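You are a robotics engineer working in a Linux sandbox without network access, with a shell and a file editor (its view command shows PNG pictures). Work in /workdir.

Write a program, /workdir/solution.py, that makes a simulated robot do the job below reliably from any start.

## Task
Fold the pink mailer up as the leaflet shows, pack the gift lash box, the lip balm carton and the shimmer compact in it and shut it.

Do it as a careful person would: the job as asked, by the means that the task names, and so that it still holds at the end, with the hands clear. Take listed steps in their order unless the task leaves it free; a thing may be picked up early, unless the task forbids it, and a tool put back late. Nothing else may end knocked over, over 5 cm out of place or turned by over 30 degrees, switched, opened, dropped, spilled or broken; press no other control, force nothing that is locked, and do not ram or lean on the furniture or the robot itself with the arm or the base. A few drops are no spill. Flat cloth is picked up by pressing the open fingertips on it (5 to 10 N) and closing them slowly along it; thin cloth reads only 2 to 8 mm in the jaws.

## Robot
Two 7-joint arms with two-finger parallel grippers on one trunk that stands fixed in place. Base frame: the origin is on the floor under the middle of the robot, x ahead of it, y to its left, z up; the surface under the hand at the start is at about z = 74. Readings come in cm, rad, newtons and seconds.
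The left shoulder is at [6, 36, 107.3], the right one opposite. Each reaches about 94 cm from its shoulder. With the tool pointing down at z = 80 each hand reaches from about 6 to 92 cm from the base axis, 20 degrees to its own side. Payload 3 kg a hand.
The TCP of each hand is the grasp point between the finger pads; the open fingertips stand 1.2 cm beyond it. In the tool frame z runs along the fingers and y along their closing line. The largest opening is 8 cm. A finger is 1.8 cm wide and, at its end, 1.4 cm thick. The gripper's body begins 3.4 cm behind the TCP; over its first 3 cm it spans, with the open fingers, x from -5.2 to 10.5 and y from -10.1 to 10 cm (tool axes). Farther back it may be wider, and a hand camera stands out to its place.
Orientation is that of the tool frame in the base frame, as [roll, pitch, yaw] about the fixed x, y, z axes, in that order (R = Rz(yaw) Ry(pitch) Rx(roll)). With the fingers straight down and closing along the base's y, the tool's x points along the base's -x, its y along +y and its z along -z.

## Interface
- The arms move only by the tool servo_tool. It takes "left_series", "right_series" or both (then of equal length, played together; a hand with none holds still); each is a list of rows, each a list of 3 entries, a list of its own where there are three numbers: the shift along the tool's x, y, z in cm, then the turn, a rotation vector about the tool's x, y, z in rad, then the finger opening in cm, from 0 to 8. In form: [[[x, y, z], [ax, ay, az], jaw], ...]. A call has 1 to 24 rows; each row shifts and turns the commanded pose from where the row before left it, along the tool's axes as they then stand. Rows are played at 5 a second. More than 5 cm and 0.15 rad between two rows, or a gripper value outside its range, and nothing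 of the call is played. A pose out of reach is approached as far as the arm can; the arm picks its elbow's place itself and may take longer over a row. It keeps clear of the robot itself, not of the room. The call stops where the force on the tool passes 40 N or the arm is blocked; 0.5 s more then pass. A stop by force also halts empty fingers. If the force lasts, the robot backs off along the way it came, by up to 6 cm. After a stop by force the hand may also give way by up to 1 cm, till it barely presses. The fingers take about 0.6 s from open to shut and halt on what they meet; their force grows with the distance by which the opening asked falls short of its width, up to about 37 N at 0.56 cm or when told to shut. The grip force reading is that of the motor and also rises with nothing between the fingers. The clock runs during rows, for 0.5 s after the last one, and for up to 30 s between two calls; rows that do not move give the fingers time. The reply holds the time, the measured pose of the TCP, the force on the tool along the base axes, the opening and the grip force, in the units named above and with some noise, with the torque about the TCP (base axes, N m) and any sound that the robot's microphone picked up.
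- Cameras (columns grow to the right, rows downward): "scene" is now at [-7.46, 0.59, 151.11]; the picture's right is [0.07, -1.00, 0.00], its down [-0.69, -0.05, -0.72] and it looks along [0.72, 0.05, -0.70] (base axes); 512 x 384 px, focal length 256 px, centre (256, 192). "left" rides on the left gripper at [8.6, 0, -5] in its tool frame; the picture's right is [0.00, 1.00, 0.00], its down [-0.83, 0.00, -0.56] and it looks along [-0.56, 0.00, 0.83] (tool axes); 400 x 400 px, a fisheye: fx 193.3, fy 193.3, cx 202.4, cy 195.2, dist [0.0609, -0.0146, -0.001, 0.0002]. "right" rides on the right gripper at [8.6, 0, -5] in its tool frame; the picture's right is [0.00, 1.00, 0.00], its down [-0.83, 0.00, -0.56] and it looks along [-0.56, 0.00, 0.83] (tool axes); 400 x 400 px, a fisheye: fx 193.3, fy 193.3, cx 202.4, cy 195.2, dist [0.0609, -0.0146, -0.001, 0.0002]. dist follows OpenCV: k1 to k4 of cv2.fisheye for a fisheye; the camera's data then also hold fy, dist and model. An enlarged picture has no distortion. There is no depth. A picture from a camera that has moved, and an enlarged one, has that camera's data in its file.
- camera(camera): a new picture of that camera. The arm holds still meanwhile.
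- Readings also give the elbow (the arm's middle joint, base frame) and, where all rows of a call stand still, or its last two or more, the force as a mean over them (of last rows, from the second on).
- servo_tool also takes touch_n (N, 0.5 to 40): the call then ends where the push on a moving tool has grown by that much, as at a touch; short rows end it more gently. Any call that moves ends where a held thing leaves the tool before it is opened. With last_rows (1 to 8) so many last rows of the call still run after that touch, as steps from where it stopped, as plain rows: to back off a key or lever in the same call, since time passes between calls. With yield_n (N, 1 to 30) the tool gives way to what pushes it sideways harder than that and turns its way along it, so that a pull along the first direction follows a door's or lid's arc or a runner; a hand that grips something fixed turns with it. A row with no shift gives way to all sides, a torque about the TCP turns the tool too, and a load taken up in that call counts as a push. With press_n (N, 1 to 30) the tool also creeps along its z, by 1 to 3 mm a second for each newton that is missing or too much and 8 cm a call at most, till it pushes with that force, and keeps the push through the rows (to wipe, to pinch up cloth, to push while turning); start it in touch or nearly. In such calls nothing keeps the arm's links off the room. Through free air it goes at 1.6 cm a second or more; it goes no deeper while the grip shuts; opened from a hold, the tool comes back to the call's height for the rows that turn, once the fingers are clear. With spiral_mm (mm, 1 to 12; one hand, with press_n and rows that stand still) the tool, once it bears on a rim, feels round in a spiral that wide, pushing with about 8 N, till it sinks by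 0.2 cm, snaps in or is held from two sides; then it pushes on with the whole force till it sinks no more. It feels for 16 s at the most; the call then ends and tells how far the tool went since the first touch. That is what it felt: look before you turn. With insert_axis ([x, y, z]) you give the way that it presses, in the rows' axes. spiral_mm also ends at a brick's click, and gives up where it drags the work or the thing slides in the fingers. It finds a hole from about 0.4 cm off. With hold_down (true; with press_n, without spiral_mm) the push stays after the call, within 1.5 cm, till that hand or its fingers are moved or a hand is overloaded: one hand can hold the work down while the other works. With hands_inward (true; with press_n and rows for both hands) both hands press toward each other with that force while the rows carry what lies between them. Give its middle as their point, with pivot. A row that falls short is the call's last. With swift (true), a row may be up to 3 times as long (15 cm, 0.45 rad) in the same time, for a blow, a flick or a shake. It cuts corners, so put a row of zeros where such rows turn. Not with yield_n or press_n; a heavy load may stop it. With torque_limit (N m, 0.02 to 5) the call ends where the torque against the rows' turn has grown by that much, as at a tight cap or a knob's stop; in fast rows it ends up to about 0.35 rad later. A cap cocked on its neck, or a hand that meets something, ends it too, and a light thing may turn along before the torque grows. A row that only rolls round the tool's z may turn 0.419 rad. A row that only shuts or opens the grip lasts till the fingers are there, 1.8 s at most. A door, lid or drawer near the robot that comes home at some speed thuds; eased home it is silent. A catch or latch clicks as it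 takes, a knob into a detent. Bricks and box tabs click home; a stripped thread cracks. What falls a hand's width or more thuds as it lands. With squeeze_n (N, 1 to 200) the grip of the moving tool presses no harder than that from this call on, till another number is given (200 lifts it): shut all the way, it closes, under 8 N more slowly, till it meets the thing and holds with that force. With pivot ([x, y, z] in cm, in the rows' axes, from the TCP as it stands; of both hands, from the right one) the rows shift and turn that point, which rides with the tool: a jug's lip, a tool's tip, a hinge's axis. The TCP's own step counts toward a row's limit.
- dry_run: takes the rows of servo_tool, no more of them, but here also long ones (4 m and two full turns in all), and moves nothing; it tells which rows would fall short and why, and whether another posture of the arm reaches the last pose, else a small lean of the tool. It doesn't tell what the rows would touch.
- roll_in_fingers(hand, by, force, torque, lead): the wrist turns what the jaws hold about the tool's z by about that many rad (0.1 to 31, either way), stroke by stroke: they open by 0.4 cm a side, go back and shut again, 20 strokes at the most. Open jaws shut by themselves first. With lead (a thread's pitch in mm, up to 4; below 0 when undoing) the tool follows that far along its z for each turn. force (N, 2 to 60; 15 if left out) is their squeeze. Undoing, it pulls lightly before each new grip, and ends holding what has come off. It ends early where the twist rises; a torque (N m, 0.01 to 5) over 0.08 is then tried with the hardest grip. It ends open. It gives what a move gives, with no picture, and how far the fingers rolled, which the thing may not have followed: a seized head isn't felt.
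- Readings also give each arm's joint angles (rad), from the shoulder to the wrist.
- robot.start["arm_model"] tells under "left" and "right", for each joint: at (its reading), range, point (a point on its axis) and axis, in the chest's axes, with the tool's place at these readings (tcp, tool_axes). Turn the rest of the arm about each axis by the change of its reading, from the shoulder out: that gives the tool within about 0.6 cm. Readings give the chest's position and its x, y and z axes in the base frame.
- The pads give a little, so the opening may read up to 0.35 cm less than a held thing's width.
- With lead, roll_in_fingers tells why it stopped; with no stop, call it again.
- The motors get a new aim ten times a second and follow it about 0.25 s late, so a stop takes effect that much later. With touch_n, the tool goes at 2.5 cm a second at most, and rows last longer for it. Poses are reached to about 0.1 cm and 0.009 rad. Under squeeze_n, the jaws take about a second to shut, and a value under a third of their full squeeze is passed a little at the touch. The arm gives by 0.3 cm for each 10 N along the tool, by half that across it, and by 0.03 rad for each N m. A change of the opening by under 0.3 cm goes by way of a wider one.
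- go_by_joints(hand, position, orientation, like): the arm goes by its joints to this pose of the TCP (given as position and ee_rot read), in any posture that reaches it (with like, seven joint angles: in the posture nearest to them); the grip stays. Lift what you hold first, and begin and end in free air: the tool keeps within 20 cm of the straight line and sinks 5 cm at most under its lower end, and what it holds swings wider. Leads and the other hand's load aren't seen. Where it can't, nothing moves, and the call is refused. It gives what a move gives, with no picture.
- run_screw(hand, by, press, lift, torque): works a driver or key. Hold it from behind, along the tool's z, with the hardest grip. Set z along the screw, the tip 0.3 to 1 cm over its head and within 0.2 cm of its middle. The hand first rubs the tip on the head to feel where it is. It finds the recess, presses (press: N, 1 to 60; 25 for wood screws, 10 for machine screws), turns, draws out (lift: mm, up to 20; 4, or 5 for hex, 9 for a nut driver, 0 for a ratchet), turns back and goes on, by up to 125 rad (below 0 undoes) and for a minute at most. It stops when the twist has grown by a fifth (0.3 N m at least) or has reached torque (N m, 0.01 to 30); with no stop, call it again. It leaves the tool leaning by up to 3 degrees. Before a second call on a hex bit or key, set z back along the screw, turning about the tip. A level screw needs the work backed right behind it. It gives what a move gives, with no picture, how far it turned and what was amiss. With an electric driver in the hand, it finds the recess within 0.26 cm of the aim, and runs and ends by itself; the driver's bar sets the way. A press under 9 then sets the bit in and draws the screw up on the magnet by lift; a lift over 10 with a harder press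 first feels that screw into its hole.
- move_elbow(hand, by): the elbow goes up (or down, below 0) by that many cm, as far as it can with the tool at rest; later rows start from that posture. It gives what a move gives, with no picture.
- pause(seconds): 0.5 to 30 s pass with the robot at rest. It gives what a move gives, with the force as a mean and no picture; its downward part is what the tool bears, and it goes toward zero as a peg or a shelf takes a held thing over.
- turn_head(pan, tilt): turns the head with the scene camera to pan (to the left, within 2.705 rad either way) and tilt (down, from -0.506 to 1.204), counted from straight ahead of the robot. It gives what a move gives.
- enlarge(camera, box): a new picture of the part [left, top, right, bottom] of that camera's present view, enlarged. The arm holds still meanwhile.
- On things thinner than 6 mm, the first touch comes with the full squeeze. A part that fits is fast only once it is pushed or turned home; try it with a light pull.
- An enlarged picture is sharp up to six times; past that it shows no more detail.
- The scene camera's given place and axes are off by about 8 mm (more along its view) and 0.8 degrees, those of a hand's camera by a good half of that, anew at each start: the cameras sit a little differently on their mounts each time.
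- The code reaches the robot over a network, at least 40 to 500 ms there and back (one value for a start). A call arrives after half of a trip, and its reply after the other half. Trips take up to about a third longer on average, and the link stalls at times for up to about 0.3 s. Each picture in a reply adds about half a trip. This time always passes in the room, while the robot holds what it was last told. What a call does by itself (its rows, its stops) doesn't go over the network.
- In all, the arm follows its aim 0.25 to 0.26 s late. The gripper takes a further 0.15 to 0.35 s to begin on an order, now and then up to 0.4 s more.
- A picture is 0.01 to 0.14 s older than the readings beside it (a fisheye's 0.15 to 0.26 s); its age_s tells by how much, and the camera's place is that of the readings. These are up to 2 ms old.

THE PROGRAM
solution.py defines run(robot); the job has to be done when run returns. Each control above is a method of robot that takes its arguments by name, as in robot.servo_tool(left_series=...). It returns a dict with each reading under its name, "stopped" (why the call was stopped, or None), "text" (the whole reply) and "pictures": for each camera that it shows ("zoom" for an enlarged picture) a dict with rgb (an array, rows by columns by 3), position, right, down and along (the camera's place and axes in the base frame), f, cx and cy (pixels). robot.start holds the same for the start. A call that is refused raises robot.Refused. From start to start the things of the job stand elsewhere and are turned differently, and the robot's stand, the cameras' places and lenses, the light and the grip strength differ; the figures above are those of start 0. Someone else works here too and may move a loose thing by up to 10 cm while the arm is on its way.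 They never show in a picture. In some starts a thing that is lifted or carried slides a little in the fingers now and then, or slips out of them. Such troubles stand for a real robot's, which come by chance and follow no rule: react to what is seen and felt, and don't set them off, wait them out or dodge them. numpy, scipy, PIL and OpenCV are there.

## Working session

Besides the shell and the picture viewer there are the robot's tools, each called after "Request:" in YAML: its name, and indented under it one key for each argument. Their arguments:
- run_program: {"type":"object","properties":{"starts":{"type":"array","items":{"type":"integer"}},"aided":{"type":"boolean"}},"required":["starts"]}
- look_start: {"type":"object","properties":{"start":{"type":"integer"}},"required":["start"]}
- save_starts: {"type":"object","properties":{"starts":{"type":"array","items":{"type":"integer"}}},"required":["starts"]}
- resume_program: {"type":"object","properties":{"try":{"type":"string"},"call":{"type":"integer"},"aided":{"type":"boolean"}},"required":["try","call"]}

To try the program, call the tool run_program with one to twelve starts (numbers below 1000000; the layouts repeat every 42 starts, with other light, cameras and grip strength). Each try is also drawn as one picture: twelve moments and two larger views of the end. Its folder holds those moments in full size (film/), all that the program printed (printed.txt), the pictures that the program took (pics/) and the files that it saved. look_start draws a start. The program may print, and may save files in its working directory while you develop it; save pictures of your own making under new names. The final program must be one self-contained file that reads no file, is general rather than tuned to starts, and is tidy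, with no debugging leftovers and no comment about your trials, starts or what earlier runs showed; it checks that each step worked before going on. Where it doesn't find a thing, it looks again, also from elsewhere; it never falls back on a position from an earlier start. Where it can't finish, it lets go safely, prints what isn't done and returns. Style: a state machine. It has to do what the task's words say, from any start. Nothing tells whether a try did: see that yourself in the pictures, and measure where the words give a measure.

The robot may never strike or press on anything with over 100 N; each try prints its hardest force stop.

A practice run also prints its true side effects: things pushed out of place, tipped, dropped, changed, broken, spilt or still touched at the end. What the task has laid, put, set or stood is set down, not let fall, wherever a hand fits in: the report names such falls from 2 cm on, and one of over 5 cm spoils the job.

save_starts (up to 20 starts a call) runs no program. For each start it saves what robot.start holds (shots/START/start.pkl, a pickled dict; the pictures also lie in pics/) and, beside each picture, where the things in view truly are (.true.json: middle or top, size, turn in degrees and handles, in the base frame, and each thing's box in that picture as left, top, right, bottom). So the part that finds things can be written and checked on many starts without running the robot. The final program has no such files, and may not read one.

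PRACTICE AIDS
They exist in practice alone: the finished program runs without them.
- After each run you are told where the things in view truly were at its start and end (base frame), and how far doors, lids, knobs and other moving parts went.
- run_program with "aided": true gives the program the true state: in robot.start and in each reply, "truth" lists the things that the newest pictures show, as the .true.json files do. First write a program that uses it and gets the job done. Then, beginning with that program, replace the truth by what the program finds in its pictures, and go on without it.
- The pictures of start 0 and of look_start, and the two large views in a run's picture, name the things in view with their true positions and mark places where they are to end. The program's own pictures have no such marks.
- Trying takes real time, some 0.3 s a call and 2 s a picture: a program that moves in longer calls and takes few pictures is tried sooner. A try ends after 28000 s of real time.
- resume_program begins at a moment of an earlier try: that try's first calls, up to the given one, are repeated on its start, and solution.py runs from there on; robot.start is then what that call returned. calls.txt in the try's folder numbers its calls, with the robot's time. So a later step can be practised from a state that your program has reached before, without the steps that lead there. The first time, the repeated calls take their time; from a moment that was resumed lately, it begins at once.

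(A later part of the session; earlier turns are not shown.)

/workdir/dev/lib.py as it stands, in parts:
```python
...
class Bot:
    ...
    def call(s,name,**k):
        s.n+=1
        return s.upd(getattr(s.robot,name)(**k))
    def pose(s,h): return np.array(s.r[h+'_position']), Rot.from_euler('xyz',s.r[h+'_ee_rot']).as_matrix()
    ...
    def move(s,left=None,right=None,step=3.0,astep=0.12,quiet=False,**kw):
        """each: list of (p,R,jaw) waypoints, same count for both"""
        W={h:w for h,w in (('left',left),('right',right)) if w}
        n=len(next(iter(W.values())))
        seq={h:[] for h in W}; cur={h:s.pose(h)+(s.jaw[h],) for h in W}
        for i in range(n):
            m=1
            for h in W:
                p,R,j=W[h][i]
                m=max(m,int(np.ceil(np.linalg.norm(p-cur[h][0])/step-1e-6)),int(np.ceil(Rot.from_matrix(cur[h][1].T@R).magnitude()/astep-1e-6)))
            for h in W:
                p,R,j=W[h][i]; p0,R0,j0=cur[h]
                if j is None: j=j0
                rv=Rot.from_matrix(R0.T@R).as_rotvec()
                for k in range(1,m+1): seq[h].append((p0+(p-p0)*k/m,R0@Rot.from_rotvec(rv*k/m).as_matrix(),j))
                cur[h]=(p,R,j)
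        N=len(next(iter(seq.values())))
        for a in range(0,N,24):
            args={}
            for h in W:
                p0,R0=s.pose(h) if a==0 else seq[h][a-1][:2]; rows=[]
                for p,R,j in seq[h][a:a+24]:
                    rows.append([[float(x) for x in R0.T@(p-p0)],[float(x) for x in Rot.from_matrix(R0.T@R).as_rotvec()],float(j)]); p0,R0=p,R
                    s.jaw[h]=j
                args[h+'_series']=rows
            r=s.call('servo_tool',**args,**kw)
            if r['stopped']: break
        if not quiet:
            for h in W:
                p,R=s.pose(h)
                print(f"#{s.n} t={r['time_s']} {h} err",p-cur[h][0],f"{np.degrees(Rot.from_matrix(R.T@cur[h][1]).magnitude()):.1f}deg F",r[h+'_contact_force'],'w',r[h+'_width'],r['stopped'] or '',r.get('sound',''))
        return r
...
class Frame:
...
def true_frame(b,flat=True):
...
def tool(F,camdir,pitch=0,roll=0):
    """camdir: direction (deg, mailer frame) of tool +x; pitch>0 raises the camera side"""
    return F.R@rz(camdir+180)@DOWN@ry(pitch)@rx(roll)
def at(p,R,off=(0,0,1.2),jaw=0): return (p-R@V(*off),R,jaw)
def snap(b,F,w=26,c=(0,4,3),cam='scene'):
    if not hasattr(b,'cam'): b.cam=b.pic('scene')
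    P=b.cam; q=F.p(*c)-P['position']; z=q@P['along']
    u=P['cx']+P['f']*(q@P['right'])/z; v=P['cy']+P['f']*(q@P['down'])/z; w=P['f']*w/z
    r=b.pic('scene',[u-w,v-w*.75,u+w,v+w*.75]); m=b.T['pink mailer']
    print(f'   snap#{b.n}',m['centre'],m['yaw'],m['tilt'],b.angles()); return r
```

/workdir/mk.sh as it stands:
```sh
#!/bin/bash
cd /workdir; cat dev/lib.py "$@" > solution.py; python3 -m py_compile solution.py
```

View /tmp/m.png

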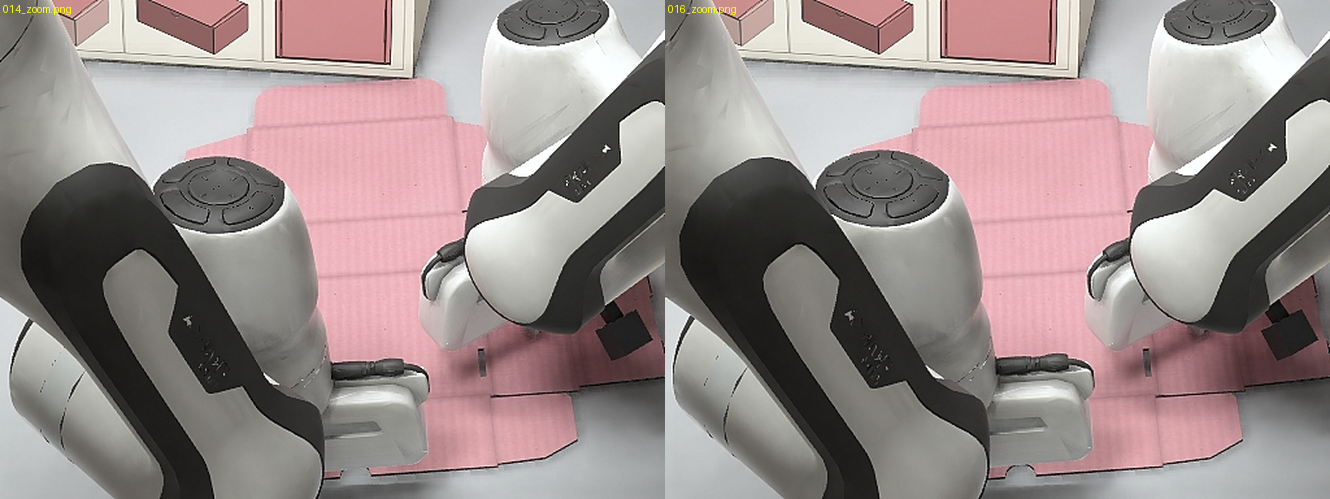

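```bash
cd /workdir; python3 - <<'E'
s=open('dev/lib.py').read()
s=s.replace("cur={h:s.pose(h)+(s.jaw[h],) for h in W}","cur={h:s.cmd[h]+(s.jaw[h],) for h in W}")
s=s.replace("p0,R0=s.pose(h) if a==0 else seq[h][a-1][:2]; rows=[]","p0,R0=s.cmd[h] if a==0 else seq[h][a-1][:2]; rows=[]")
s=s.replace("""        if not quiet:
""","""        for h in W:
            p,R=s.pose(h)
            if r['stopped'] or 'press_n' in kw or 'yield_n' in kw or np.linalg.norm(p-cur[h][0])>0.9: s.cmd[h]=(p,R)
            else: s.cmd[h]=cur[h][:2]
        if not quiet:
""")
s=s.replace("r['stopped'] or '',r.get('sound','')","(r['stopped'] or '')[:70],[r[k] for k in r if 'sound' in k or 'hear' in k] or ''")
s+='''
def hold(b,h,F,xy,R,jaw=8,n=20,z=0.3):
    b.move(**{h:[at(F.p(*xy,z+0.5),R,jaw=jaw)]},quiet=True)
    b.move(**{h:[at(F.p(*xy,z-n*0.03),R,jaw=jaw)]},step=0.25)
'''
open('dev/lib.py','w').write(s)
E
cat > dev/e3.py <<'E'
def run(robot):
    b=Bot(robot); F=true_frame(b); print(F)
    Rr=tool(F,0,0); Rl=tool(F,180,0)
    b.move(right=[at(F.p(8,-6,8),Rr,jaw=8)],left=[at(F.p(-17.6,-9,8),Rl)])
    hold(b,'right',F,(8,-6),Rr)
    b.move(left=[at(F.p(-17.6,-9,1),Rl),at(F.p(-17.6,-9,0.0),Rl)],step=1)
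    for x in (-17.1,-16.9,-16.8,-16.7,-16.6):
        b.move(left=[at(F.p(x,-9,0.03),Rl)]*4)
    snap(b,F)
    L=5.7
    def P(t,dz=0): t=np.radians(t); return at(F.p(-10-0.9-L*np.cos(t),-9,0.03+L*np.sin(min(t,0.8))),Rl)
    th0=0
    for th in [10,20,30,45,60,75,90]:
        b.move(left=[P(t) for t in np.linspace(th0,th,4)[1:]]+[P(th)]*3); th0=th
        snap(b,F)
    for x in (-10.9,-9.5,-8,-6.5):
        b.move(left=[at(F.p(x,-9,4 if x<-9 else 2.5),Rl)]*3,step=1); snap(b,F)
        b.move(left=[at(F.p(-18,-9,4),Rl)]); snap(b,F)
        b.call('pause',seconds=15); snap(b,F)
E
./mk.sh dev/e3.py
```

```text
(no output)
```

Request:
run_program:
  starts: [1]
  aided: true

```text
start 1: the program ran to its end; ended at 122 s after 49 calls; force stops 1, the hardest at 40 N; side effects: pr box is still touched; pr box front is still touched; picture: runs/006_start1/film.png
truly, at the start (base frame, cm): pink mailer middle [55.9, 10.0, 74.1], turned -86.0 degrees; gift lash box middle [69.8, -24.9, 75.4], turned -7.0 degrees; pink mailer inside top [56.3, 10.0, 74.3], turned -86.0 degrees; lip balm carton middle [61.1, -23.9, 75.4], turned -7.0 degrees; shimmer compact middle [52.4, -22.8, 75.4], turned -97.0 degrees; pink mailer left back ear middle [64.3, 23.5, 74.1], turned to 0.0 degrees (shut 90.0, open 0.0); pink mailer left lid wing middle [74.1, 23.0, 74.1], turned to 0.0 degrees (shut 90.0, open 0.0); pink mailer left outer wall middle [54.9, 23.4, 74.1], turned to 0.0 degrees (shut 90.0, open 0.0); pink mailer left wall top middle [54.6, 26.9, 74.1], turned to 0.0 degrees (shut 90.0, open 0.0); pink mailer left inner wall middle [54.4, 30.3, 74.1], turned to 0.0 degrees (shut 90.0, open 0.0); pink mailer back wall middle [65.5, 10.7, 74.1],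 turned to -0.0 degrees (shut 90.0, open 0.0); pink mailer lid middle [74.8, 11.5, 74.1], turned to 0.0 degrees (shut 90.0, open 0.0); gift board middle [61.1, -23.9, 74.3], turned -97.0 degrees; pink mailer left front ear middle [45.6, 22.1, 74.1], turned to -0.0 degrees (shut 90.0, open 0.0); pink mailer tuck flap middle [83.8, 12.2, 74.1], turned to -0.0 degrees (shut 90.0, open 0.0); pink mailer front wall middle [46.5, 9.2, 74.1], turned to 0.0 degrees (shut 90.0, open 0.0)
truly, at the end (base frame, cm): pink mailer middle [56.2, 9.9, 74.1], turned -85.0 degrees; gift lash box middle [69.8, -24.9, 75.4], turned -7.0 degrees; pink mailer inside top [56.6, 9.9, 74.3], turned -85.0 degrees; lip balm carton middle [61.1, -23.9, 75.4], turned -7.0 degrees; shimmer compact middle [52.4, -22.8, 75.4], turned -97.0 degrees; pink mailer right front ear middle [47.9, -3.7, 74.2], turned to 0.0 degrees (shut 90.0, open 0.0); pink mailer left front ear middle [45.7, 21.9, 74.2], turned to 0.7 degrees (shut 90.0, open 0.0); pink mailer front wall middle [46.7, 9.1, 74.1], turned to 0.0 degrees (shut 90.0, open 0.0); pink mailer right outer wall middle [57.4, -3.6, 74.1], turned to 0.0 degrees (shut 90.0, open 0.0); pink mailer left wall top middle [54.7, 26.8, 74.2], turned to -0.0 degrees (shut 90.0, open 0.0); pink mailer left inner wall middle [54.4, 30.2, 74.2], turned to -0.0 degrees (shut 90.0, open 0.0); pink mailer right wall top middle [57.7, -7.0, 74.1], turned to -0.0 degrees (shut 90.0, open 0.0); pink mailer left outer wall middle [55.0, 23.3, 74.2], turned to 0.0 degrees (shut 90.0, open 0.0); pink mailer right inner wall middle [58.0, -10.4, 74.1], turned to 0.0 degrees (shut 90.0, open 0.0); pink mailer right back ear middle [66.7, -2.1, 74.1], turned to 0.0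 degrees (shut 90.0, open 0.0); pink mailer back wall middle [65.7, 10.7, 74.1], turned to -0.0 degrees (shut 90.0, open 0.0)
truly, parts that move: pink mailer left back ear turns from 90 (shut) to 0 (open) degrees: 0 at the start, 0 to 0 on the way, 0 at the end; pink mailer left lid wing turns from 90 (shut) to 0 (open) degrees: 0 at the start, 0 to 0 on the way, 0 at the end; pink mailer left outer wall turns from 90 (shut) to 0 (open) degrees: 0 at the start, 0 to 0 on the way, 0 at the end; pink mailer left wall top turns from 90 (shut) to 0 (open) degrees: 0 at the start, 0 to 0 on the way, -0 at the end; pink mailer left inner wall turns from 90 (shut) to 0 (open) degrees: 0 at the start, 0 to 0 on the way, -0 at the end; pink mailer back wall turns from 90 (shut) to 0 (open) degrees: -0 at the start, -0 to -0 on the way, -0 at the end; pink mailer lid turns from 90 (shut) to 0 (open) degrees: 0 at the start, 0 to 0 on the way, 0 at the end; pink mailer left front ear turns from 90 (shut) to 0 (open) degrees: -0 at the start, -0 to 0.8 on the way, 0.7 at the end
.8, 74.1] -85.0 0 lfe=1 rfe=0 fw=0 row=0 low=0 lwt=-0 rwt=-0 liw=-0 riw=-0 rbe=0 bw=-0
#20 t=30.3 left err [-0.07  0.04  0.02] 0.2deg F [-0.2, 1.1, 0.3] w 0.02  
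   snap#21 [56.1, 9.8, 74.1] -85.0 0 lfe=1 rfe=0 fw=0 row=0 low=0 lwt=-0 rwt=-0 liw=-0 riw=-0 rbe=0 bw=-0
#22 t=32.8 left err [-0.05  0.06  0.01] 0.2deg F [-0.6, 0.1, -0.9] w 0.02  
   snap#23 [56.1, 9.8, 74.1] -85.0 0 lfe=1 rfe=0 fw=0 row=0 low=0 rwt=-0 lwt=-0 liw=-0 riw=-0 rbe=0 bw=-0
#24 t=35.2 left err [-0.    0.04  0.06] 0.2deg F [-0.5, 0.0, -0.5] w 0.02  
   snap#25 [56.1, 9.8, 74.1] -85.0 0 lfe=1 rfe=0 fw=0 row=0 low=0 rwt=-0 lwt=-0 liw=-0 riw=-0 rbe=0 bw=-0
#26 t=37.1 left err [-0.02 -0.07  0.06] 0.2deg F [0.4, -0.8, 0.2] w 0.02  
   snap#27 [56.1, 9.9, 74.1] -85.0 0 lfe=1 rfe=0 fw=-0 row=0 low=0 rwt=-0 lwt=-0 liw=-0 riw=-0 rbe=0 bw=-0
#28 t=38.9 left err [-0.09 -0.07 -0.05] 0.2deg F [-0.4, -1.5, 0.3] w 0.02  
   snap#29 [56.1, 9.9, 74.1] -85.0 0 rfe=0 lfe=1 fw=0 row=0 lwt=-0 liw=-0 rwt=-0 low=0 riw=-0 rbe=0 bw=-0
   snap#31 [56.1, 9.9, 74.1] -85.0 0 rfe=0 lfe=1 fw=0 row=0 lwt=-0 liw=0 rwt=-0 low=0 riw=-0 rbe=0 bw=-0
#32 t=58.6 left err [-0.15  0.04  0.01] 0.2deg F [0.4, 1.0, 0.0] w 0.02  
   snap#33 [56.1, 9.9, 74.1] -85.0 0 lfe=1 rfe=0 fw=0 row=0 low=0 rwt=-0 lwt=-0 riw=-0 liw=-0 rbe=0 bw=-0
#34 t=60.5 left err [-0.09  0.03 -0.07] 0.3deg F [0.3, 0.5, 0.3] w 0.02  
   snap#35 [56.1, 9.9, 74.1] -85.0 0 rfe=0 lfe=1 fw=0 row=0 lwt=-0 liw=-0 rwt=-0 low=0 riw=-0 rbe=0 bw=-0
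   snap#37 [56.1, 9.9, 74.1] -85.0 0 rfe=0 lfe=1 fw=0 row=0 lwt=-0 liw=-0 rwt=-0 low=0 riw=0 rbe=0 bw=-0
#38 t=80.6 left err [0.   0.06 0.04] 0.2deg F [-0.8, 0.6, -0.7] w 0.02  
   snap#39 [56.1, 9.9, 74.1] -85.0 0 lfe=1 rfe=0 fw=0 row=0 low=0 rwt=-0 lwt=-0 riw=-0 liw=0 rbe=0 bw=-0
#40 t=82.9 left err [-0.11  0.09 -0.11] 0.3deg F [0.3, 0.3, -0.2] w 0.02  
   snap#41 [56.2, 9.9, 74.1] -85.0 0 rfe=0 lfe=1 fw=0 row=0 lwt=-0 liw=-0 rwt=-0 low=0 riw=-0 rbe=0 bw=-0
   snap#43 [56.2, 9.9, 74.1] -85.0 0 rfe=0 lfe=1 fw=0 row=0 lwt=-0 liw=-0 rwt=-0 low=0 riw=0 rbe=0 bw=-0
#44 t=103.4 left err [-0.1  -0.01  0.01] 0.2deg F [-1.0, 0.3, -0.1] w 0.02  
   snap#45 [56.2, 9.9, 74.2] -85.0 0 rfe=0 lfe=1 fw=-0 row=0 rwt=-0 low=0 riw=0 lwt=-0 rbe=0 liw=-0 bw=-0
#46 t=105.4 left err [-0.09 -0.03  0.13] 0.3deg F [0.5, 0.4, -0.1] w 0.02  
   snap#47 [56.2, 9.9, 74.1] -85.0 0 rfe=0 lfe=1 fw=-0 row=0 lwt=-0 liw=-0 rwt=-0 low=0 riw=0 rbe=0 bw=-0
   snap#49 [56.2, 9.9, 74.1] -85.0 0 rfe=0 lfe=1 fw=0 row=0 lwt=-0 liw=-0 rwt=-0 low=0 riw=0 rbe=0 bw=-0
```

```bash
cd /workdir; head -22 runs/006_start1/printed.txt
```

```text
Frame(55.95,9.99,-85.55)
#1 t=3.5 left err [ 0.06 -0.12  0.01] 0.3deg F [0.5, -0.8, -1.3] w 0.02  
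#1 t=3.5 right err [-0.26 -0.02  0.02] 0.3deg F [0.1, 0.4, 0.6] w 8.01  
#3 t=6.7 right err [-0.04 -0.01  0.62] 0.1deg F [-4.3, -3.9, 13.7] w 8.01  
#4 t=9.4 left err [-0.01  0.05  0.01] 0.2deg F [0.8, 1.1, -0.1] w 0.02 stopped in row 8 (left hand): the force on the tool passed its limit a 
#5 t=11.1 left err [0.01 0.09 0.03] 0.2deg F [-0.5, -0.1, 0.7] w 0.02  
#6 t=12.7 left err [-0.05  0.05  0.05] 0.2deg F [-0.2, 0.4, 0.2] w 0.02  
#7 t=14.2 left err [0.04 0.02 0.  ] 0.1deg F [0.0, 0.8, 1.2] w 0.02  
#8 t=15.8 left err [-0.06 -0.03  0.01] 0.2deg F [0.1, 0.4, 0.7] w 0.02  
#9 t=17.5 left err [-0.06  0.    0.  ] 0.2deg F [-0.6, -0.8, -0.2] w 0.02  
   snap#11 [56.1, 9.8, 74.1] -85.0 0 lfe=-0 rfe=0 fw=0 row=0 lwt=-0 low=0 liw=-0 rwt=-0 riw=-0 rbe=0 bw=-0
#12 t=20.4 left err [-0.11  0.03 -0.02] 0.2deg F [1.0, 0.3, -0.3] w 0.02  
   snap#13 [56.1, 9.8, 74.1] -85.0 0 lfe=1 rfe=0 fw=-0 row=0 lwt=-0 low=0 liw=-0 rwt=-0 riw=-0 rbe=0 bw=-0
#14 t=22.9 left err [ 0.02 -0.05 -0.04] 0.2deg F [0.1, 0.0, -0.6] w 0.02  
   snap#15 [56.1, 9.8, 74.1] -85.0 0 lfe=1 rfe=0 fw=0 row=0 lwt=-0 low=0 liw=-0 rwt=-0 riw=-0 rbe=0 bw=-0
#16 t=25.4 left err [-0.01  0.05 -0.04] 0.2deg F [0.4, -0.1, 0.4] w 0.02  
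   snap#17 [56.1, 9.8, 74.2] -85.0 0 lfe=1 rfe=0 fw=-0 row=0 lwt=-0 low=0 liw=-0 rwt=-0 riw=-0 rbe=0 bw=-0
#18 t=27.8 left err [-0.07  0.01  0.06] 0.2deg F [0.0, -0.2, 0.7] w 0.02  
   snap#19 [56.1, 9.8, 74.1] -85.0 0 lfe=1 rfe=0 fw=0 row=0 low=0 lwt=-0 rwt=-0 liw=-0 riw=-0 rbe=0 bw=-0
#20 t=30.3 left err [-0.07  0.04  0.02] 0.2deg F [-0.2, 1.1, 0.3] w 0.02  
   snap#21 [56.1, 9.8, 74.1] -85.0 0 lfe=1 rfe=0 fw=0 row=0 low=0 lwt=-0 rwt=-0 liw=-0 riw=-0 rbe=0 bw=-0
#22 t=32.8 left err [-0.05  0.06  0.01] 0.2deg F [-0.6, 0.1, -0.9] w 0.02  
```

```bash
cd /workdir; cat > dev/e3.py <<'E'
def run(robot):
    b=Bot(robot); F=true_frame(b); print(F)
    Rr=tool(F,0,0); Rl=tool(F,180,0)
    b.move(right=[at(F.p(8,-6,8),Rr,jaw=8)],left=[at(F.p(-17.6,-9,8),Rl)])
    hold(b,'right',F,(8,-6),Rr,n=30)
    b.move(left=[at(F.p(-17.6,-9,1),Rl),at(F.p(-17.6,-9,0.4),Rl)],step=1)
    b.move(left=[at(F.p(-17.6,-9,0.08),Rl)],step=0.1)
    x=-16.8
    while x<-15.5:
        r=b.move(left=[at(F.p(x,-9,0.08),Rl)]*4); f=F.R.T@r['left_contact_force']; print(x,f,F.R.T@r['right_contact_force'])
        if f[0]<-5: break
        x+=0.1
    snap(b,F)
    L=-x-10.9
    def P(t,dz=0): t=np.radians(t); return at(F.p(-10-0.9-L*np.cos(t),-9,0.08+L*np.sin(min(t,0.8))),Rl)
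    th0=0
    for th in [10,20,30,45,60,75,90]:
        b.move(left=[P(t) for t in np.linspace(th0,th,4)[1:]]+[P(th)]*3); th0=th
        snap(b,F)
    for x in (-10.9,-9.5,-8,-6.5):
        b.move(left=[at(F.p(x,-9,4 if x<-9 else 2.5),Rl)]*3,step=1); snap(b,F)
        b.move(left=[at(F.p(-18,-9,4),Rl)]); snap(b,F)
        b.call('pause',seconds=15); snap(b,F)
E
./mk.sh dev/e3.py; cat >> dev/lib.py <<'E'
def tail():
    for i in range(40): print(' '*100)
E
sed -i 's/^def run(robot):/def run(robot):\n    try: run_(robot)\n    finally: tail()\ndef run_(robot):/' dev/e3.py; ./mk.sh dev/e3.py
```

```text
(no output)
```

Request:
run_program:
  starts: [1]
  aided: true

```text
start 1: the program ran to its end; ended at 118 s after 47 calls; force stops 1, the hardest at 56 N; side effects: pr box is still touched; pr box front is still touched; picture: runs/007_start1/film.png
truly, at the start (base frame, cm): pink mailer middle [55.9, 10.0, 74.1], turned -86.0 degrees; gift lash box middle [69.8, -24.9, 75.4], turned -7.0 degrees; pink mailer inside top [56.3, 10.0, 74.3], turned -86.0 degrees; lip balm carton middle [61.1, -23.9, 75.4], turned -7.0 degrees; shimmer compact middle [52.4, -22.8, 75.4], turned -97.0 degrees; pink mailer left back ear middle [64.3, 23.5, 74.1], turned to 0.0 degrees (shut 90.0, open 0.0); pink mailer left lid wing middle [74.1, 23.0, 74.1], turned to 0.0 degrees (shut 90.0, open 0.0); pink mailer left outer wall middle [54.9, 23.4, 74.1], turned to 0.0 degrees (shut 90.0, open 0.0); pink mailer left wall top middle [54.6, 26.9, 74.1], turned to 0.0 degrees (shut 90.0, open 0.0); pink mailer left inner wall middle [54.4, 30.3, 74.1], turned to 0.0 degrees (shut 90.0, open 0.0); pink mailer back wall middle [65.5, 10.7, 74.1], turned to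 -0.0 degrees (shut 90.0, open 0.0); pink mailer lid middle [74.8, 11.5, 74.1], turned to 0.0 degrees (shut 90.0, open 0.0); gift board middle [61.1, -23.9, 74.3], turned -97.0 degrees; pink mailer left front ear middle [45.6, 22.1, 74.1], turned to -0.0 degrees (shut 90.0, open 0.0); pink mailer tuck flap middle [83.8, 12.2, 74.1], turned to -0.0 degrees (shut 90.0, open 0.0); pink mailer front wall middle [46.5, 9.2, 74.1], turned to 0.0 degrees (shut 90.0, open 0.0)
truly, at the end (base frame, cm): pink mailer middle [56.2, 9.8, 74.1], turned -85.0 degrees; gift lash box middle [69.8, -24.9, 75.4], turned -7.0 degrees; pink mailer inside top [56.6, 9.8, 74.3], turned -85.0 degrees; lip balm carton middle [61.1, -23.9, 75.4], turned -7.0 degrees; shimmer compact middle [52.4, -22.8, 75.4], turned -97.0 degrees; pink mailer right front ear middle [47.9, -3.8, 74.2], turned to 0.0 degrees (shut 90.0, open 0.0); pink mailer left front ear middle [45.8, 21.5, 75.4], turned to 26.8 degrees (shut 90.0, open 0.0); pink mailer right outer wall middle [57.3, -3.7, 74.1], turned to 0.0 degrees (shut 90.0, open 0.0); pink mailer front wall middle [46.7, 9.0, 74.1], turned to 0.0 degrees (shut 90.0, open 0.0); pink mailer left wall top middle [54.9, 26.7, 74.2], turned to -0.0 degrees (shut 90.0, open 0.0); pink mailer left inner wall middle [54.6, 30.1, 74.2], turned to -0.0 degrees (shut 90.0, open 0.0); pink mailer right wall top middle [57.6, -7.2, 74.2], turned to -0.0 degrees (shut 90.0, open 0.0); pink mailer left outer wall middle [55.2, 23.2, 74.2], turned to 0.0 degrees (shut 90.0, open 0.0); pink mailer right inner wall middle [57.9, -10.6, 74.2], turned to -0.0 degrees (shut 90.0, open 0.0); pink mailer right back ear middle [66.7, -2.3, 74.1], turned to 0.0 degrees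 (shut 90.0, open 0.0); pink mailer back wall middle [65.8, 10.5, 74.1], turned to -0.0 degrees (shut 90.0, open 0.0)
truly, parts that move: pink mailer left back ear turns from 90 (shut) to 0 (open) degrees: 0 at the start, 0 to 0 on the way, 0 at the end; pink mailer left lid wing turns from 90 (shut) to 0 (open) degrees: 0 at the start, 0 to 0 on the way, 0 at the end; pink mailer left outer wall turns from 90 (shut) to 0 (open) degrees: 0 at the start, 0 to 0.1 on the way, 0 at the end; pink mailer left wall top turns from 90 (shut) to 0 (open) degrees: 0 at the start, 0 to 0 on the way, -0 at the end; pink mailer left inner wall turns from 90 (shut) to 0 (open) degrees: 0 at the start, 0 to 0 on the way, -0 at the end; pink mailer back wall turns from 90 (shut) to 0 (open) degrees: -0 at the start, -0 to -0 on the way, -0 at the end; pink mailer lid turns from 90 (shut) to 0 (open) degrees: 0 at the start, 0 to 0 on the way, 0 at the end; pink mailer left front ear turns from 90 (shut) to 0 (open) degrees: -0 at the start, -0 to 56.3 on the way, 26.8 at the end
```

```bash
cd /workdir; grep -v '^ *$' $(ls -d runs/* | tail -1)/printed.txt | cut -c1-130
```

```text
Frame(55.95,9.99,-85.55)
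#1 t=3.5 left err [ 0.06 -0.12  0.01] 0.3deg F [0.5, -0.8, -1.3] w 0.02  
#1 t=3.5 right err [-0.26 -0.02  0.02] 0.3deg F [0.1, 0.4, 0.6] w 8.01  
#3 t=6.9 right err [-0.02 -0.01  0.92] 0.1deg F [-6.4, -5.7, 20.4] w 8.01  
#4 t=9.3 left err [-0.06 -0.06  0.03] 0.0deg F [0.6, 1.1, -0.1] w 0.02  
#5 t=10.9 left err [-0.06 -0.03  0.03] 0.2deg F [-0.2, 0.3, -0.3] w 0.02  
#6 t=12.5 left err [-0.05  0.11  0.05] 0.1deg F [-1.1, 4.0, 0.2] w 0.02  
-16.8 [-4.07 -0.79  0.2 ] [ 4.95 -6.   19.5 ]
#7 t=14.2 left err [-0.03  0.21 -0.02] 0.2deg F [-1.0, 9.0, 1.5] w 0.02  
-16.7 [-9.05 -0.3   1.5 ] [ 5.91 -6.58 21.3 ]
   snap#9 [56.0, 10.1, 74.1] -85.0 0 lfe=-0 rfe=0 row=0 fw=0 lwt=-0 low=-0 liw=-0 rwt=-0 riw=-0 rbe=0 bw=-0
#10 t=17.0 left err [-0.09  0.18  0.02] 0.3deg F [0.8, 7.6, 1.1] w 0.02  
   snap#11 [56.0, 10.1, 74.1] -85.0 0 lfe=10 rfe=0 row=0 fw=0 lwt=-0 low=-0 liw=-0 rwt=-0 riw=-0 rbe=0 bw=-0
#12 t=19.4 left err [-0.08  0.23  0.04] 0.3deg F [-2.6, 8.7, 2.8] w 0.02  
   snap#13 [56.0, 10.1, 74.1] -85.0 0 lfe=20 rfe=0 row=0 fw=0 lwt=-0 low=-0 liw=-0 rwt=-0 riw=-0 rbe=0 bw=-0
#14 t=21.9 left err [-0.06  0.19  0.11] 0.1deg F [-2.4, 9.6, 4.3] w 0.02  
   snap#15 [56.0, 10.1, 74.1] -85.0 0 lfe=30 rfe=0 row=0 fw=0 lwt=-0 low=0 rwt=-0 liw=-0 riw=-0 rbe=0 bw=-0
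#16 t=24.4 left err [-0.06  0.14  0.23] 0.0deg F [-2.2, 7.1, 7.5] w 0.02  
   snap#17 [56.0, 10.1, 74.1] -85.0 0 lfe=46 rfe=0 row=0 fw=0 low=0 lwt=-0 rwt=-0 liw=-0 riw=-0 rbe=0 bw=-0
#18 t=26.9 left err [-0.07  0.48  0.82] 0.0deg F [-8.5, 16.8, 24.8] w 0.02  
   snap#19 [56.1, 10.1, 74.1] -85.0 0 lfe=56 rfe=0 row=0 fw=0 rwt=-0 low=0 lwt=-0 liw=-0 riw=-0 rbe=0 bw=-0
#20 t=28.4 left err [-0.05  1.81  0.89] 0.2deg F [1.7, 1.2, 1.2] w 0.02 stopped in row 2 (left hand): the force on the tool passed
   snap#21 [56.2, 9.8, 74.2] -85.0 0 lfe=27 rfe=0 row=0 fw=-0 low=0 rwt=-0 lwt=-0 liw=-0 riw=-0 rbe=0 bw=-0
#22 t=30.9 left err [-0.05 -0.05 -0.06] 0.3deg F [0.2, -0.1, -0.9] w 0.02  
   snap#23 [56.2, 9.8, 74.1] -85.0 0 lfe=27 rfe=0 row=0 fw=0 low=0 rwt=-0 lwt=-0 riw=-0 liw=-0 rbe=0 bw=-0
#24 t=32.7 left err [-0.05 -0.02 -0.03] 0.3deg F [0.6, -0.2, -0.2] w 0.02  
   snap#25 [56.2, 9.8, 74.1] -85.0 0 lfe=27 rfe=0 row=0 fw=0 low=0 rwt=-0 lwt=-0 liw=-0 riw=-0 rbe=0 bw=-0
#26 t=34.5 left err [-0.02 -0.   -0.09] 0.3deg F [-0.3, -0.8, -0.5] w 0.02  
   snap#27 [56.2, 9.8, 74.1] -85.0 0 rfe=0 lfe=27 row=0 fw=0 lwt=-0 liw=-0 rwt=-0 low=0 riw=-0 rbe=0 bw=-0
   snap#29 [56.2, 9.8, 74.1] -85.0 0 rfe=0 lfe=27 row=0 fw=0 lwt=-0 liw=-0 rwt=-0 low=0 riw=-0 rbe=0 bw=-0
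#30 t=54.4 left err [-0.02 -0.01 -0.11] 0.3deg F [0.3, 0.5, -0.2] w 0.02  
   snap#31 [56.2, 9.8, 74.1] -85.0 0 lfe=27 rfe=0 row=0 fw=0 rwt=-0 low=0 lwt=-0 riw=-0 liw=-0 rbe=0 bw=-0
#32 t=56.3 left err [-0.14 -0.09 -0.15] 0.3deg F [-0.3, -0.1, -0.6] w 0.02  
   snap#33 [56.2, 9.8, 74.1] -85.0 0 rfe=0 lfe=27 row=0 fw=0 lwt=-0 liw=-0 rwt=-0 low=0 riw=-0 rbe=0 bw=-0
   snap#35 [56.2, 9.8, 74.1] -85.0 0 rfe=0 lfe=27 row=0 fw=0 lwt=-0 liw=-0 rwt=-0 low=0 riw=-0 rbe=0 bw=-0
#36 t=76.4 left err [-0.06  0.08 -0.14] 0.3deg F [-1.1, -0.7, -0.4] w 0.02  
   snap#37 [56.2, 9.8, 74.1] -85.0 0 lfe=27 rfe=0 row=0 fw=0 rwt=-0 low=0 lwt=-0 riw=-0 liw=-0 rbe=0 bw=-0
#38 t=78.5 left err [-0.06  0.05 -0.17] 0.3deg F [-0.4, -0.3, -0.3] w 0.02  
   snap#39 [56.2, 9.8, 74.1] -85.0 0 rfe=0 lfe=27 row=0 fw=0 lwt=-0 liw=-0 rwt=-0 low=0 riw=-0 rbe=0 bw=-0
   snap#41 [56.2, 9.8, 74.1] -85.0 0 rfe=0 lfe=27 row=0 fw=0 lwt=-0 liw=-0 rwt=-0 low=0 riw=-0 rbe=0 bw=-0
#42 t=98.9 left err [ 0.01  0.03 -0.01] 0.3deg F [-0.2, 0.1, -0.2] w 0.02  
   snap#43 [56.2, 9.8, 74.1] -85.0 0 lfe=27 rfe=0 fw=0 row=0 rwt=-0 low=0 riw=-0 lwt=-0 rbe=0 liw=-0 bw=-0
#44 t=101.1 left err [-0.    0.14 -0.13] 0.3deg F [-0.4, 0.6, -0.3] w 0.02  
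   snap#45 [56.2, 9.8, 74.1] -85.0 0 rfe=0 lfe=27 row=0 fw=0 lwt=-0 liw=-0 rwt=-0 low=0 riw=-0 rbe=0 bw=0
   snap#47 [56.2, 9.8, 74.1] -85.0 0 rfe=0 lfe=27 row=0 fw=0 lwt=-0 liw=-0 rwt=-0 low=0 riw=-0 rbe=0 bw=-0
```

```bash
cd /workdir; cat > dev/e3.py <<'E'
def run_(robot):
    b=Bot(robot); F=true_frame(b); print(F)
    Rr=tool(F,0,0); Rl=tool(F,180,0)
    b.move(right=[at(F.p(11,-6,8),Rr,jaw=8)],left=[at(F.p(-17.6,-9,8),Rl)])
    hold(b,'right',F,(11,-6),Rr,n=30)
    b.move(left=[at(F.p(-17.6,-9,1),Rl),at(F.p(-17.6,-9,0.4),Rl)],step=1)
    b.move(left=[at(F.p(-17.6,-9,0.08),Rl)],step=0.1)
    b.move(left=[at(F.p(-16.75,-9,0.08),Rl)]*2,step=0.2)
    L=5.85
    def P(t,y=-9): t=np.radians(t); return at(F.p(-10-0.9-L*np.cos(t),y,0.08+L*np.sin(t)),Rl)
    b.move(left=[P(t) for t in np.linspace(0,70,15)])
    snap(b,F)
    b.move(left=[at(F.p(-18,-9,5.6),Rl),at(F.p(-18,-9,2.5),Rl)]); snap(b,F)
    def Q(t,y=-9,r=4.6): 
        t=np.radians(t)
        if t<np.pi/2: return at(F.p(-10-0.9-5.9*np.cos(t),y,5.9*np.sin(t)-1.2),Rl)
        return at(F.p(-10-0.9-r*np.cos(t)-0.15*np.sin(t),y,0.15+r*np.sin(t)-0.15*np.cos(t)),Rl)
    for th in (90,110,130,150,170):
        b.move(left=[Q(t) for t in np.arange(35,th+1,5)]); snap(b,F)
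        b.move(left=[Q(t) for t in np.arange(th,34,-15)]); snap(b,F)
    b.call('pause',seconds=30); snap(b,F)
    # side chain
    b.move(left=[at(F.p(-18,-9,10),Rl),at(F.p(-25.5,0,10),Rl),at(F.p(-25.5,0,0.5),Rl)])
    b.move(left=[at(F.p(-25.5,0,0.08),Rl)],step=0.1)
    x=-24.6
    while x<-23.5:
        r=b.move(left=[at(F.p(x,0,0.08),Rl)]*4); f=F.R.T@r['left_contact_force']; print(x,f,F.R.T@r['right_contact_force'])
        if f[0]<-3: break
        x+=0.1
    L=-x-10.33-0.9
    def P(t,y=0): t=np.radians(t); return at(F.p(-10.33-0.9-L*np.cos(t),y,0.08+L*np.sin(t)),Rl)
    th0=0
    for th in [5,10,20,30,45,60,75]:
        b.move(left=[P(t) for t in np.linspace(th0,th,5)[1:]]+[P(th)]*3); th0=th
        snap(b,F)
    b.move(left=[at(F.p(-26,0,13),Rl)]); snap(b,F)
E
cat >> dev/lib.py <<'E'
def run(robot):
    try: run_(robot)
    finally: tail()
E
cat > pr.sh <<'E'
#!/bin/bash
cd /workdir; d=$(ls -d runs/* | tail -1); echo $d; grep -v '^ *$' $d/printed.txt | sed -E 's/ [a-z]{1,3}=-?0\b//g' | cut -c1-${1:-150}
E
chmod +x pr.sh; ./mk.sh dev/e3.py
```

```text
(no output)
```

Request:
run_program:
  starts: [1]
  aided: true

```text
start 1: the program ran to its end; ended at 127 s after 58 calls; force stops 0; side effects: pr box is still touched; pr box right front ear is still touched; pr box right side is still touched; picture: runs/008_start1/film.png
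truly, at the start (base frame, cm): pink mailer middle [55.9, 10.0, 74.1], turned -86.0 degrees; gift lash box middle [69.8, -24.9, 75.4], turned -7.0 degrees; pink mailer inside top [56.3, 10.0, 74.3], turned -86.0 degrees; lip balm carton middle [61.1, -23.9, 75.4], turned -7.0 degrees; shimmer compact middle [52.4, -22.8, 75.4], turned -97.0 degrees; pink mailer left back ear middle [64.3, 23.5, 74.1], turned to 0.0 degrees (shut 90.0, open 0.0); pink mailer left lid wing middle [74.1, 23.0, 74.1], turned to 0.0 degrees (shut 90.0, open 0.0); pink mailer left outer wall middle [54.9, 23.4, 74.1], turned to 0.0 degrees (shut 90.0, open 0.0); pink mailer left wall top middle [54.6, 26.9, 74.1], turned to 0.0 degrees (shut 90.0, open 0.0); pink mailer left inner wall middle [54.4, 30.3, 74.1], turned to 0.0 degrees (shut 90.0, open 0.0); pink mailer back wall middle [65.5, 10.7, 74.1], turned to -0.0 degrees (shut 90.0, open 0.0); pink mailer lid middle [74.8, 11.5, 74.1], turned to 0.0 degrees (shut 90.0, open 0.0); gift board middle [61.1, -23.9, 74.3], turned -97.0 degrees; pink mailer left front ear middle [45.6, 22.1, 74.1], turned to -0.0 degrees (shut 90.0, open 0.0); pink mailer tuck flap middle [83.8, 12.2, 74.1], turned to -0.0 degrees (shut 90.0, open 0.0); pink mailer front wall middle [46.5, 9.2, 74.1], turned to 0.0 degrees (shut 90.0, open 0.0)
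truly, at the end (base frame, cm): pink mailer middle [56.1, 10.0, 74.2], turned -86.0 degrees; gift lash box middle [69.8, -24.9, 75.4], turned -7.0 degrees; pink mailer inside top [56.5, 10.1, 74.3], turned -86.0 degrees; lip balm carton middle [61.1, -23.9, 75.4], turned -7.0 degrees; shimmer compact middle [52.4, -22.8, 75.4], turned -97.0 degrees; pink mailer right front ear middle [47.7, -3.5, 74.1], turned to 0.0 degrees (shut 90.0, open 0.0); pink mailer right outer wall middle [57.1, -3.4, 74.1], turned to 0.0 degrees (shut 90.0, open 0.0); pink mailer right wall top middle [57.4, -6.9, 74.1], turned to 0.0 degrees (shut 90.0, open 0.0); pink mailer right inner wall middle [57.7, -10.3, 74.2], turned to -0.0 degrees (shut 90.0, open 0.0); pink mailer front wall middle [46.6, 9.3, 74.2], turned to -0.0 degrees (shut 90.0, open 0.0); pink mailer left inner wall middle [54.5, 30.4, 74.2], turned to 0.3 degrees (shut 90.0, open 0.0); pink mailer right back ear middle [66.5, -2.1, 74.2], turned to 0.3 degrees (shut 90.0, open 0.0); pink mailer left wall top middle [54.8, 27.0, 74.2], turned to 0.2 degrees (shut 90.0, open 0.0); pink mailer left outer wall middle [55.1, 23.5, 74.2], turned to -0.1 degrees (shut 90.0, open 0.0); pink mailer back wall middle [65.6, 10.8, 74.2], turned to -0.0 degrees (shut 90.0, open 0.0); pink mailer left front ear middle [45.9, 19.1, 77.0], turned to 92.2 degrees (shut 90.0, open 0.0)
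truly, parts that move: pink mailer left back ear turns from 90 (shut) to 0 (open) degrees: 0 at the start, 0 to 0 on the way, -0 at the end; pink mailer left lid wing turns from 90 (shut) to 0 (open) degrees: 0 at the start, 0 to 0 on the way, 0 at the end; pink mailer left outer wall turns from 90 (shut) to 0 (open) degrees: 0 at the start, -0.1 to 4.4 on the way, -0.1 at the end; pink mailer left wall top turns from 90 (shut) to 0 (open) degrees: 0 at the start, 0 to 6 on the way, 0.2 at the end; pink mailer left inner wall turns from 90 (shut) to 0 (open) degrees: 0 at the start, 0 to 5.7 on the way, 0.3 at the end; pink mailer back wall turns from 90 (shut) to 0 (open) degrees: -0 at the start, -0 to -0 on the way, -0 at the end; pink mailer lid turns from 90 (shut) to 0 (open) degrees: 0 at the start, 0 to 0 on the way, 0 at the end; pink mailer left front ear turns from 90 (shut) to 0 (open) degrees: -0 at the start, -0 to 168.6 on the way, 92.2 at the end
```

```bash
cd /workdir; ./pr.sh
```

```text
runs/008_start1
Frame(55.95,9.99,-85.55)
#1 t=3.6 left err [ 0.04 -0.07 -0.02] 0.3deg F [0.3, -0.5, -1.3] w 0.02  
#1 t=3.6 right err [-0.18 -0.02  0.02] 0.2deg F [0.1, 0.6, 0.6] w 8.01  
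#3 t=7.1 right err [-0.03 -0.01  0.89] 0.1deg F [-7.0, -5.5, 20.2] w 8.01  
#4 t=9.5 left err [-0.05 -0.02 -0.01] 0.3deg F [0.6, 0.3, -0.2] w 0.02  
#5 t=11.1 left err [-0.05 -0.03  0.  ] 0.2deg F [0.1, 0.4, 0.4] w 0.02  
#6 t=13.1 left err [-0.1   0.13 -0.02] 0.3deg F [-0.1, 6.3, 0.0] w 0.02  
#7 t=16.9 left err [-0.05  0.03  0.22] 0.2deg F [-2.9, 3.0, 5.6] w 0.02  
   snap#9 [56.0, 10.0, 74.1] -86.0 0 lfe=71
#10 t=19.4 left err [-0.07 -0.03  0.09] 0.3deg F [0.1, 0.0, -0.3] w 0.02  
   snap#11 [56.0, 10.0, 74.2] -86.0 0 lfe=35
#12 t=23.1 left err [-0.   -0.02 -0.01] 0.2deg F [-1.7, 0.0, -0.3] w 0.02  
   snap#13 [56.0, 10.0, 74.2] -86.0 0 lfe=90
#14 t=25.2 left err [-0.06 -0.13  0.08] 0.3deg F [0.5, 0.7, 0.0] w 0.02  
   snap#15 [56.0, 10.0, 74.2] -85.0 0 lfe=49
#16 t=29.6 left err [-0.05  0.04  0.02] 0.2deg F [-0.3, 0.6, 0.0] w 0.02  
   snap#17 [56.0, 10.0, 74.2] -85.0 0 lfe=110
#18 t=32.1 left err [0.03 0.14 0.09] 0.3deg F [0.3, 0.0, -0.1] w 0.02  
   snap#19 [56.0, 10.0, 74.2] -85.0 0 lfe=56
#20 t=37.4 left err [-0.02  0.02  0.08] 0.2deg F [0.0, 0.9, 0.3] w 0.02  
   snap#21 [56.0, 10.0, 74.2] -85.0 0 lfe=129
#22 t=40.0 left err [-0.02  0.05  0.08] 0.3deg F [0.8, -1.1, -0.2] w 0.02  
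   snap#23 [56.0, 10.0, 74.2] -85.0 0 lfe=68
#24 t=46.2 left err [-0.06  0.06  0.09] 0.3deg F [0.3, 1.5, 0.4] w 0.02  
   snap#25 [56.0, 10.0, 74.2] -85.0 0 lfe=149
#26 t=49.0 left err [0.03 0.04 0.13] 0.3deg F [1.0, -0.5, -0.5] w 0.02  
   snap#27 [56.0, 10.0, 74.2] -85.0 0 lfe=79
#29 t=56.7 left err [-0.03  0.01  0.13] 0.2deg F [-0.3, 0.9, 1.4] w 0.02  
   snap#30 [56.0, 10.0, 74.2] -85.0 0 lfe=169
#31 t=59.9 left err [-0.09 -0.03  0.05] 0.3deg F [0.4, -0.8, 0.0] w 0.02  
   snap#32 [56.0, 10.0, 74.2] -85.0 0 lfe=92
   snap#34 [56.1, 10.0, 74.2] -85.0 0 lfe=92
#35 t=94.7 left err [-0.23  0.01 -0.08] 0.2deg F [-0.7, 0.3, -0.3] w 0.02  
#36 t=96.5 left err [-0.08 -0.02  0.06] 0.2deg F [-0.8, -0.5, 0.6] w 0.02  
#37 t=98.1 left err [-0.06  0.01  0.04] 0.2deg F [0.5, -0.3, -0.1] w 0.02  
-24.6 [ 0.34  0.48 -0.1 ] [ 2.92 -3.74 20.1 ]
#38 t=99.7 left err [0.02 0.07 0.05] 0.2deg F [0.4, 0.0, -0.4] w 0.02  
-24.5 [ 0.03  0.4  -0.4 ] [ 2.48 -4.21 18.9 ]
#39 t=101.3 left err [-0.04  0.05  0.09] 0.2deg F [-0.1, 0.3, -0.3] w 0.02  
-24.4 [-0.31 -0.08 -0.3 ] [ 3.13 -4.96 19.5 ]
#40 t=103.0 left err [0.   0.03 0.11] 0.3deg F [-0.5, 0.3, 0.3] w 0.02  
-24.299999999999997 [-0.34 -0.48  0.3 ] [ 2.87 -4.34 19.6 ]
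#41 t=104.6 left err [-0.04  0.13  0.05] 0.3deg F [-0.4, 1.5, 0.1] w 0.02  
-24.199999999999996 [-1.53 -0.28  0.1 ] [ 2.58 -4.21 19.3 ]
#42 t=106.2 left err [-0.01  0.21  0.08] 0.3deg F [-0.7, 4.1, 0.2] w 0.02  
-24.099999999999994 [-4.14 -0.38  0.2 ] [ 3.36 -3.27 19.8 ]
#43 t=108.4 left err [-0.03  0.19  0.09] 0.4deg F [0.4, 7.8, 0.6] w 0.02  
   snap#44 [56.1, 10.0, 74.2] -86.0 0 liw=3 lwt=4 low=2 lfe=92
#45 t=111.0 left err [0.01 0.14 0.14] 0.3deg F [1.0, 4.6, 0.1] w 0.02  
   snap#46 [56.1, 10.0, 74.2] -86.0 0 liw=6 lwt=6 low=4 lfe=92
#47 t=113.7 left err [-0.01 -0.02  0.06] 0.2deg F [0.5, 0.2, 0.0] w 0.02  
   snap#48 [56.1, 10.0, 74.2] -86.0 0 lfe=92
#49 t=116.3 left err [-0.02 -0.04  0.05] 0.2deg F [-0.4, 1.0, 0.4] w 0.02  
   snap#50 [56.1, 10.0, 74.2] -86.0 0 lfe=92
#51 t=119.0 left err [-0.   -0.12  0.05] 0.2deg F [-0.8, -0.1, -0.2] w 0.02  
   snap#52 [56.1, 10.0, 74.2] -86.0 0 lfe=92
#53 t=121.6 left err [-0.03 -0.05  0.05] 0.2deg F [-0.9, 0.3, 0.3] w 0.02  
   snap#54 [56.1, 10.0, 74.2] -86.0 0 lfe=92
#55 t=124.3 left err [0.01 0.04 0.02] 0.2deg F [-0.5, -0.6, 0.0] w 0.02  
   snap#56 [56.1, 10.0, 74.2] -86.0 0 lfe=92
#57 t=126.3 left err [-0.01  0.02  0.04] 0.3deg F [0.2, 0.1, -0.4] w 0.02  
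   snap#58 [56.1, 10.0, 74.2] -86.0 0 lfe=92
```

```bash
cd /workdir
cat > dev/e4.py <<'E'
def run_(robot):
    b=Bot(robot); F=true_frame(b); print(F)
    Rr=tool(F,0,0); Rl=tool(F,180,0)
    b.move(right=[at(F.p(11,-6,8),Rr,jaw=8)],left=[at(F.p(-17.6,-9,8),Rl)])
    hold(b,'right',F,(11,-6),Rr,n=30)
    b.move(left=[at(F.p(-17.6,-9,1),Rl),at(F.p(-17.6,-9,0.4),Rl)],step=1)
    b.move(left=[at(F.p(-17.6,-9,0.08),Rl)],step=0.1)
    b.move(left=[at(F.p(-16.75,-9,0.08),Rl)]*2,step=0.2)
    L=5.85
    def P(t,y=-9): t=np.radians(t); return at(F.p(-10-0.9-L*np.cos(t),y,0.08+L*np.sin(t)),Rl)
    b.move(left=[P(t) for t in np.linspace(0,70,15)])
    b.move(left=[at(F.p(-18,-9,5.6),Rl),at(F.p(-18,-9,2.5),Rl)])
    def Q(t,y=-9,r=4.6,s=1): 
        t=np.radians(t)
        if s<0: return at(F.p(-10+0.9-r*np.cos(t)+0.15*np.sin(t),y,0.15+r*np.sin(t)+0.15*np.cos(t)),Rl)
        if t<np.pi/2: return at(F.p(-10-0.9-5.9*np.cos(t),y,5.9*np.sin(t)-1.2),Rl)
        return at(F.p(-10-0.9-r*np.cos(t)-0.15*np.sin(t),y,0.15+r*np.sin(t)-0.15*np.cos(t)),Rl)
    def over(th):
        b.move(left=[Q(t) for t in np.linspace(35,th,16)]+[Q(th)]*3); snap(b,F)
        b.move(left=[Q(t) for t in np.arange(th,29,-15)]); snap(b,F)
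    over(176)
    b.move(left=[at(F.p(-16,-9,9),Rl),at(F.p(-7,-9,9),Rl),at(F.p(-7,-9,4.7),Rl)])
    for th in (70,45,20,3):
        b.move(left=[Q(t,s=-1) for t in np.linspace(95,th,10)]+[Q(th,s=-1)]*3); snap(b,F)
        b.move(left=[Q(t,s=-1) for t in np.linspace(th,95,5)]+[at(F.p(-7,-9,4.7),Rl)]); snap(b,F)
    b.move(left=[at(F.p(-7,-9,12),Rl),at(F.p(-25,-9,25),Rl)],right=[at(F.p(11,-6,3),Rr,jaw=8),at(F.p(0,2,3),Rr,jaw=8)])
    hold(b,'right',F,(0,2),Rr,n=15)
    G=Frame(47,20,-50)
    b.move(right=[at(Frame(47,20,F.yaw).p(0,2,-0.15),Rr,jaw=8)],step=1); snap(b,G)
    b.move(right=[at(G.p(0,2,-0.15),tool(G,0),jaw=8)],step=1,astep=0.06); snap(b,G)
    b.move(right=[at(G.p(0,2,15),tool(G,0),jaw=8)]); snap(b,G)
E
./mk.sh dev/e4.py
```

```text
(no output)
```

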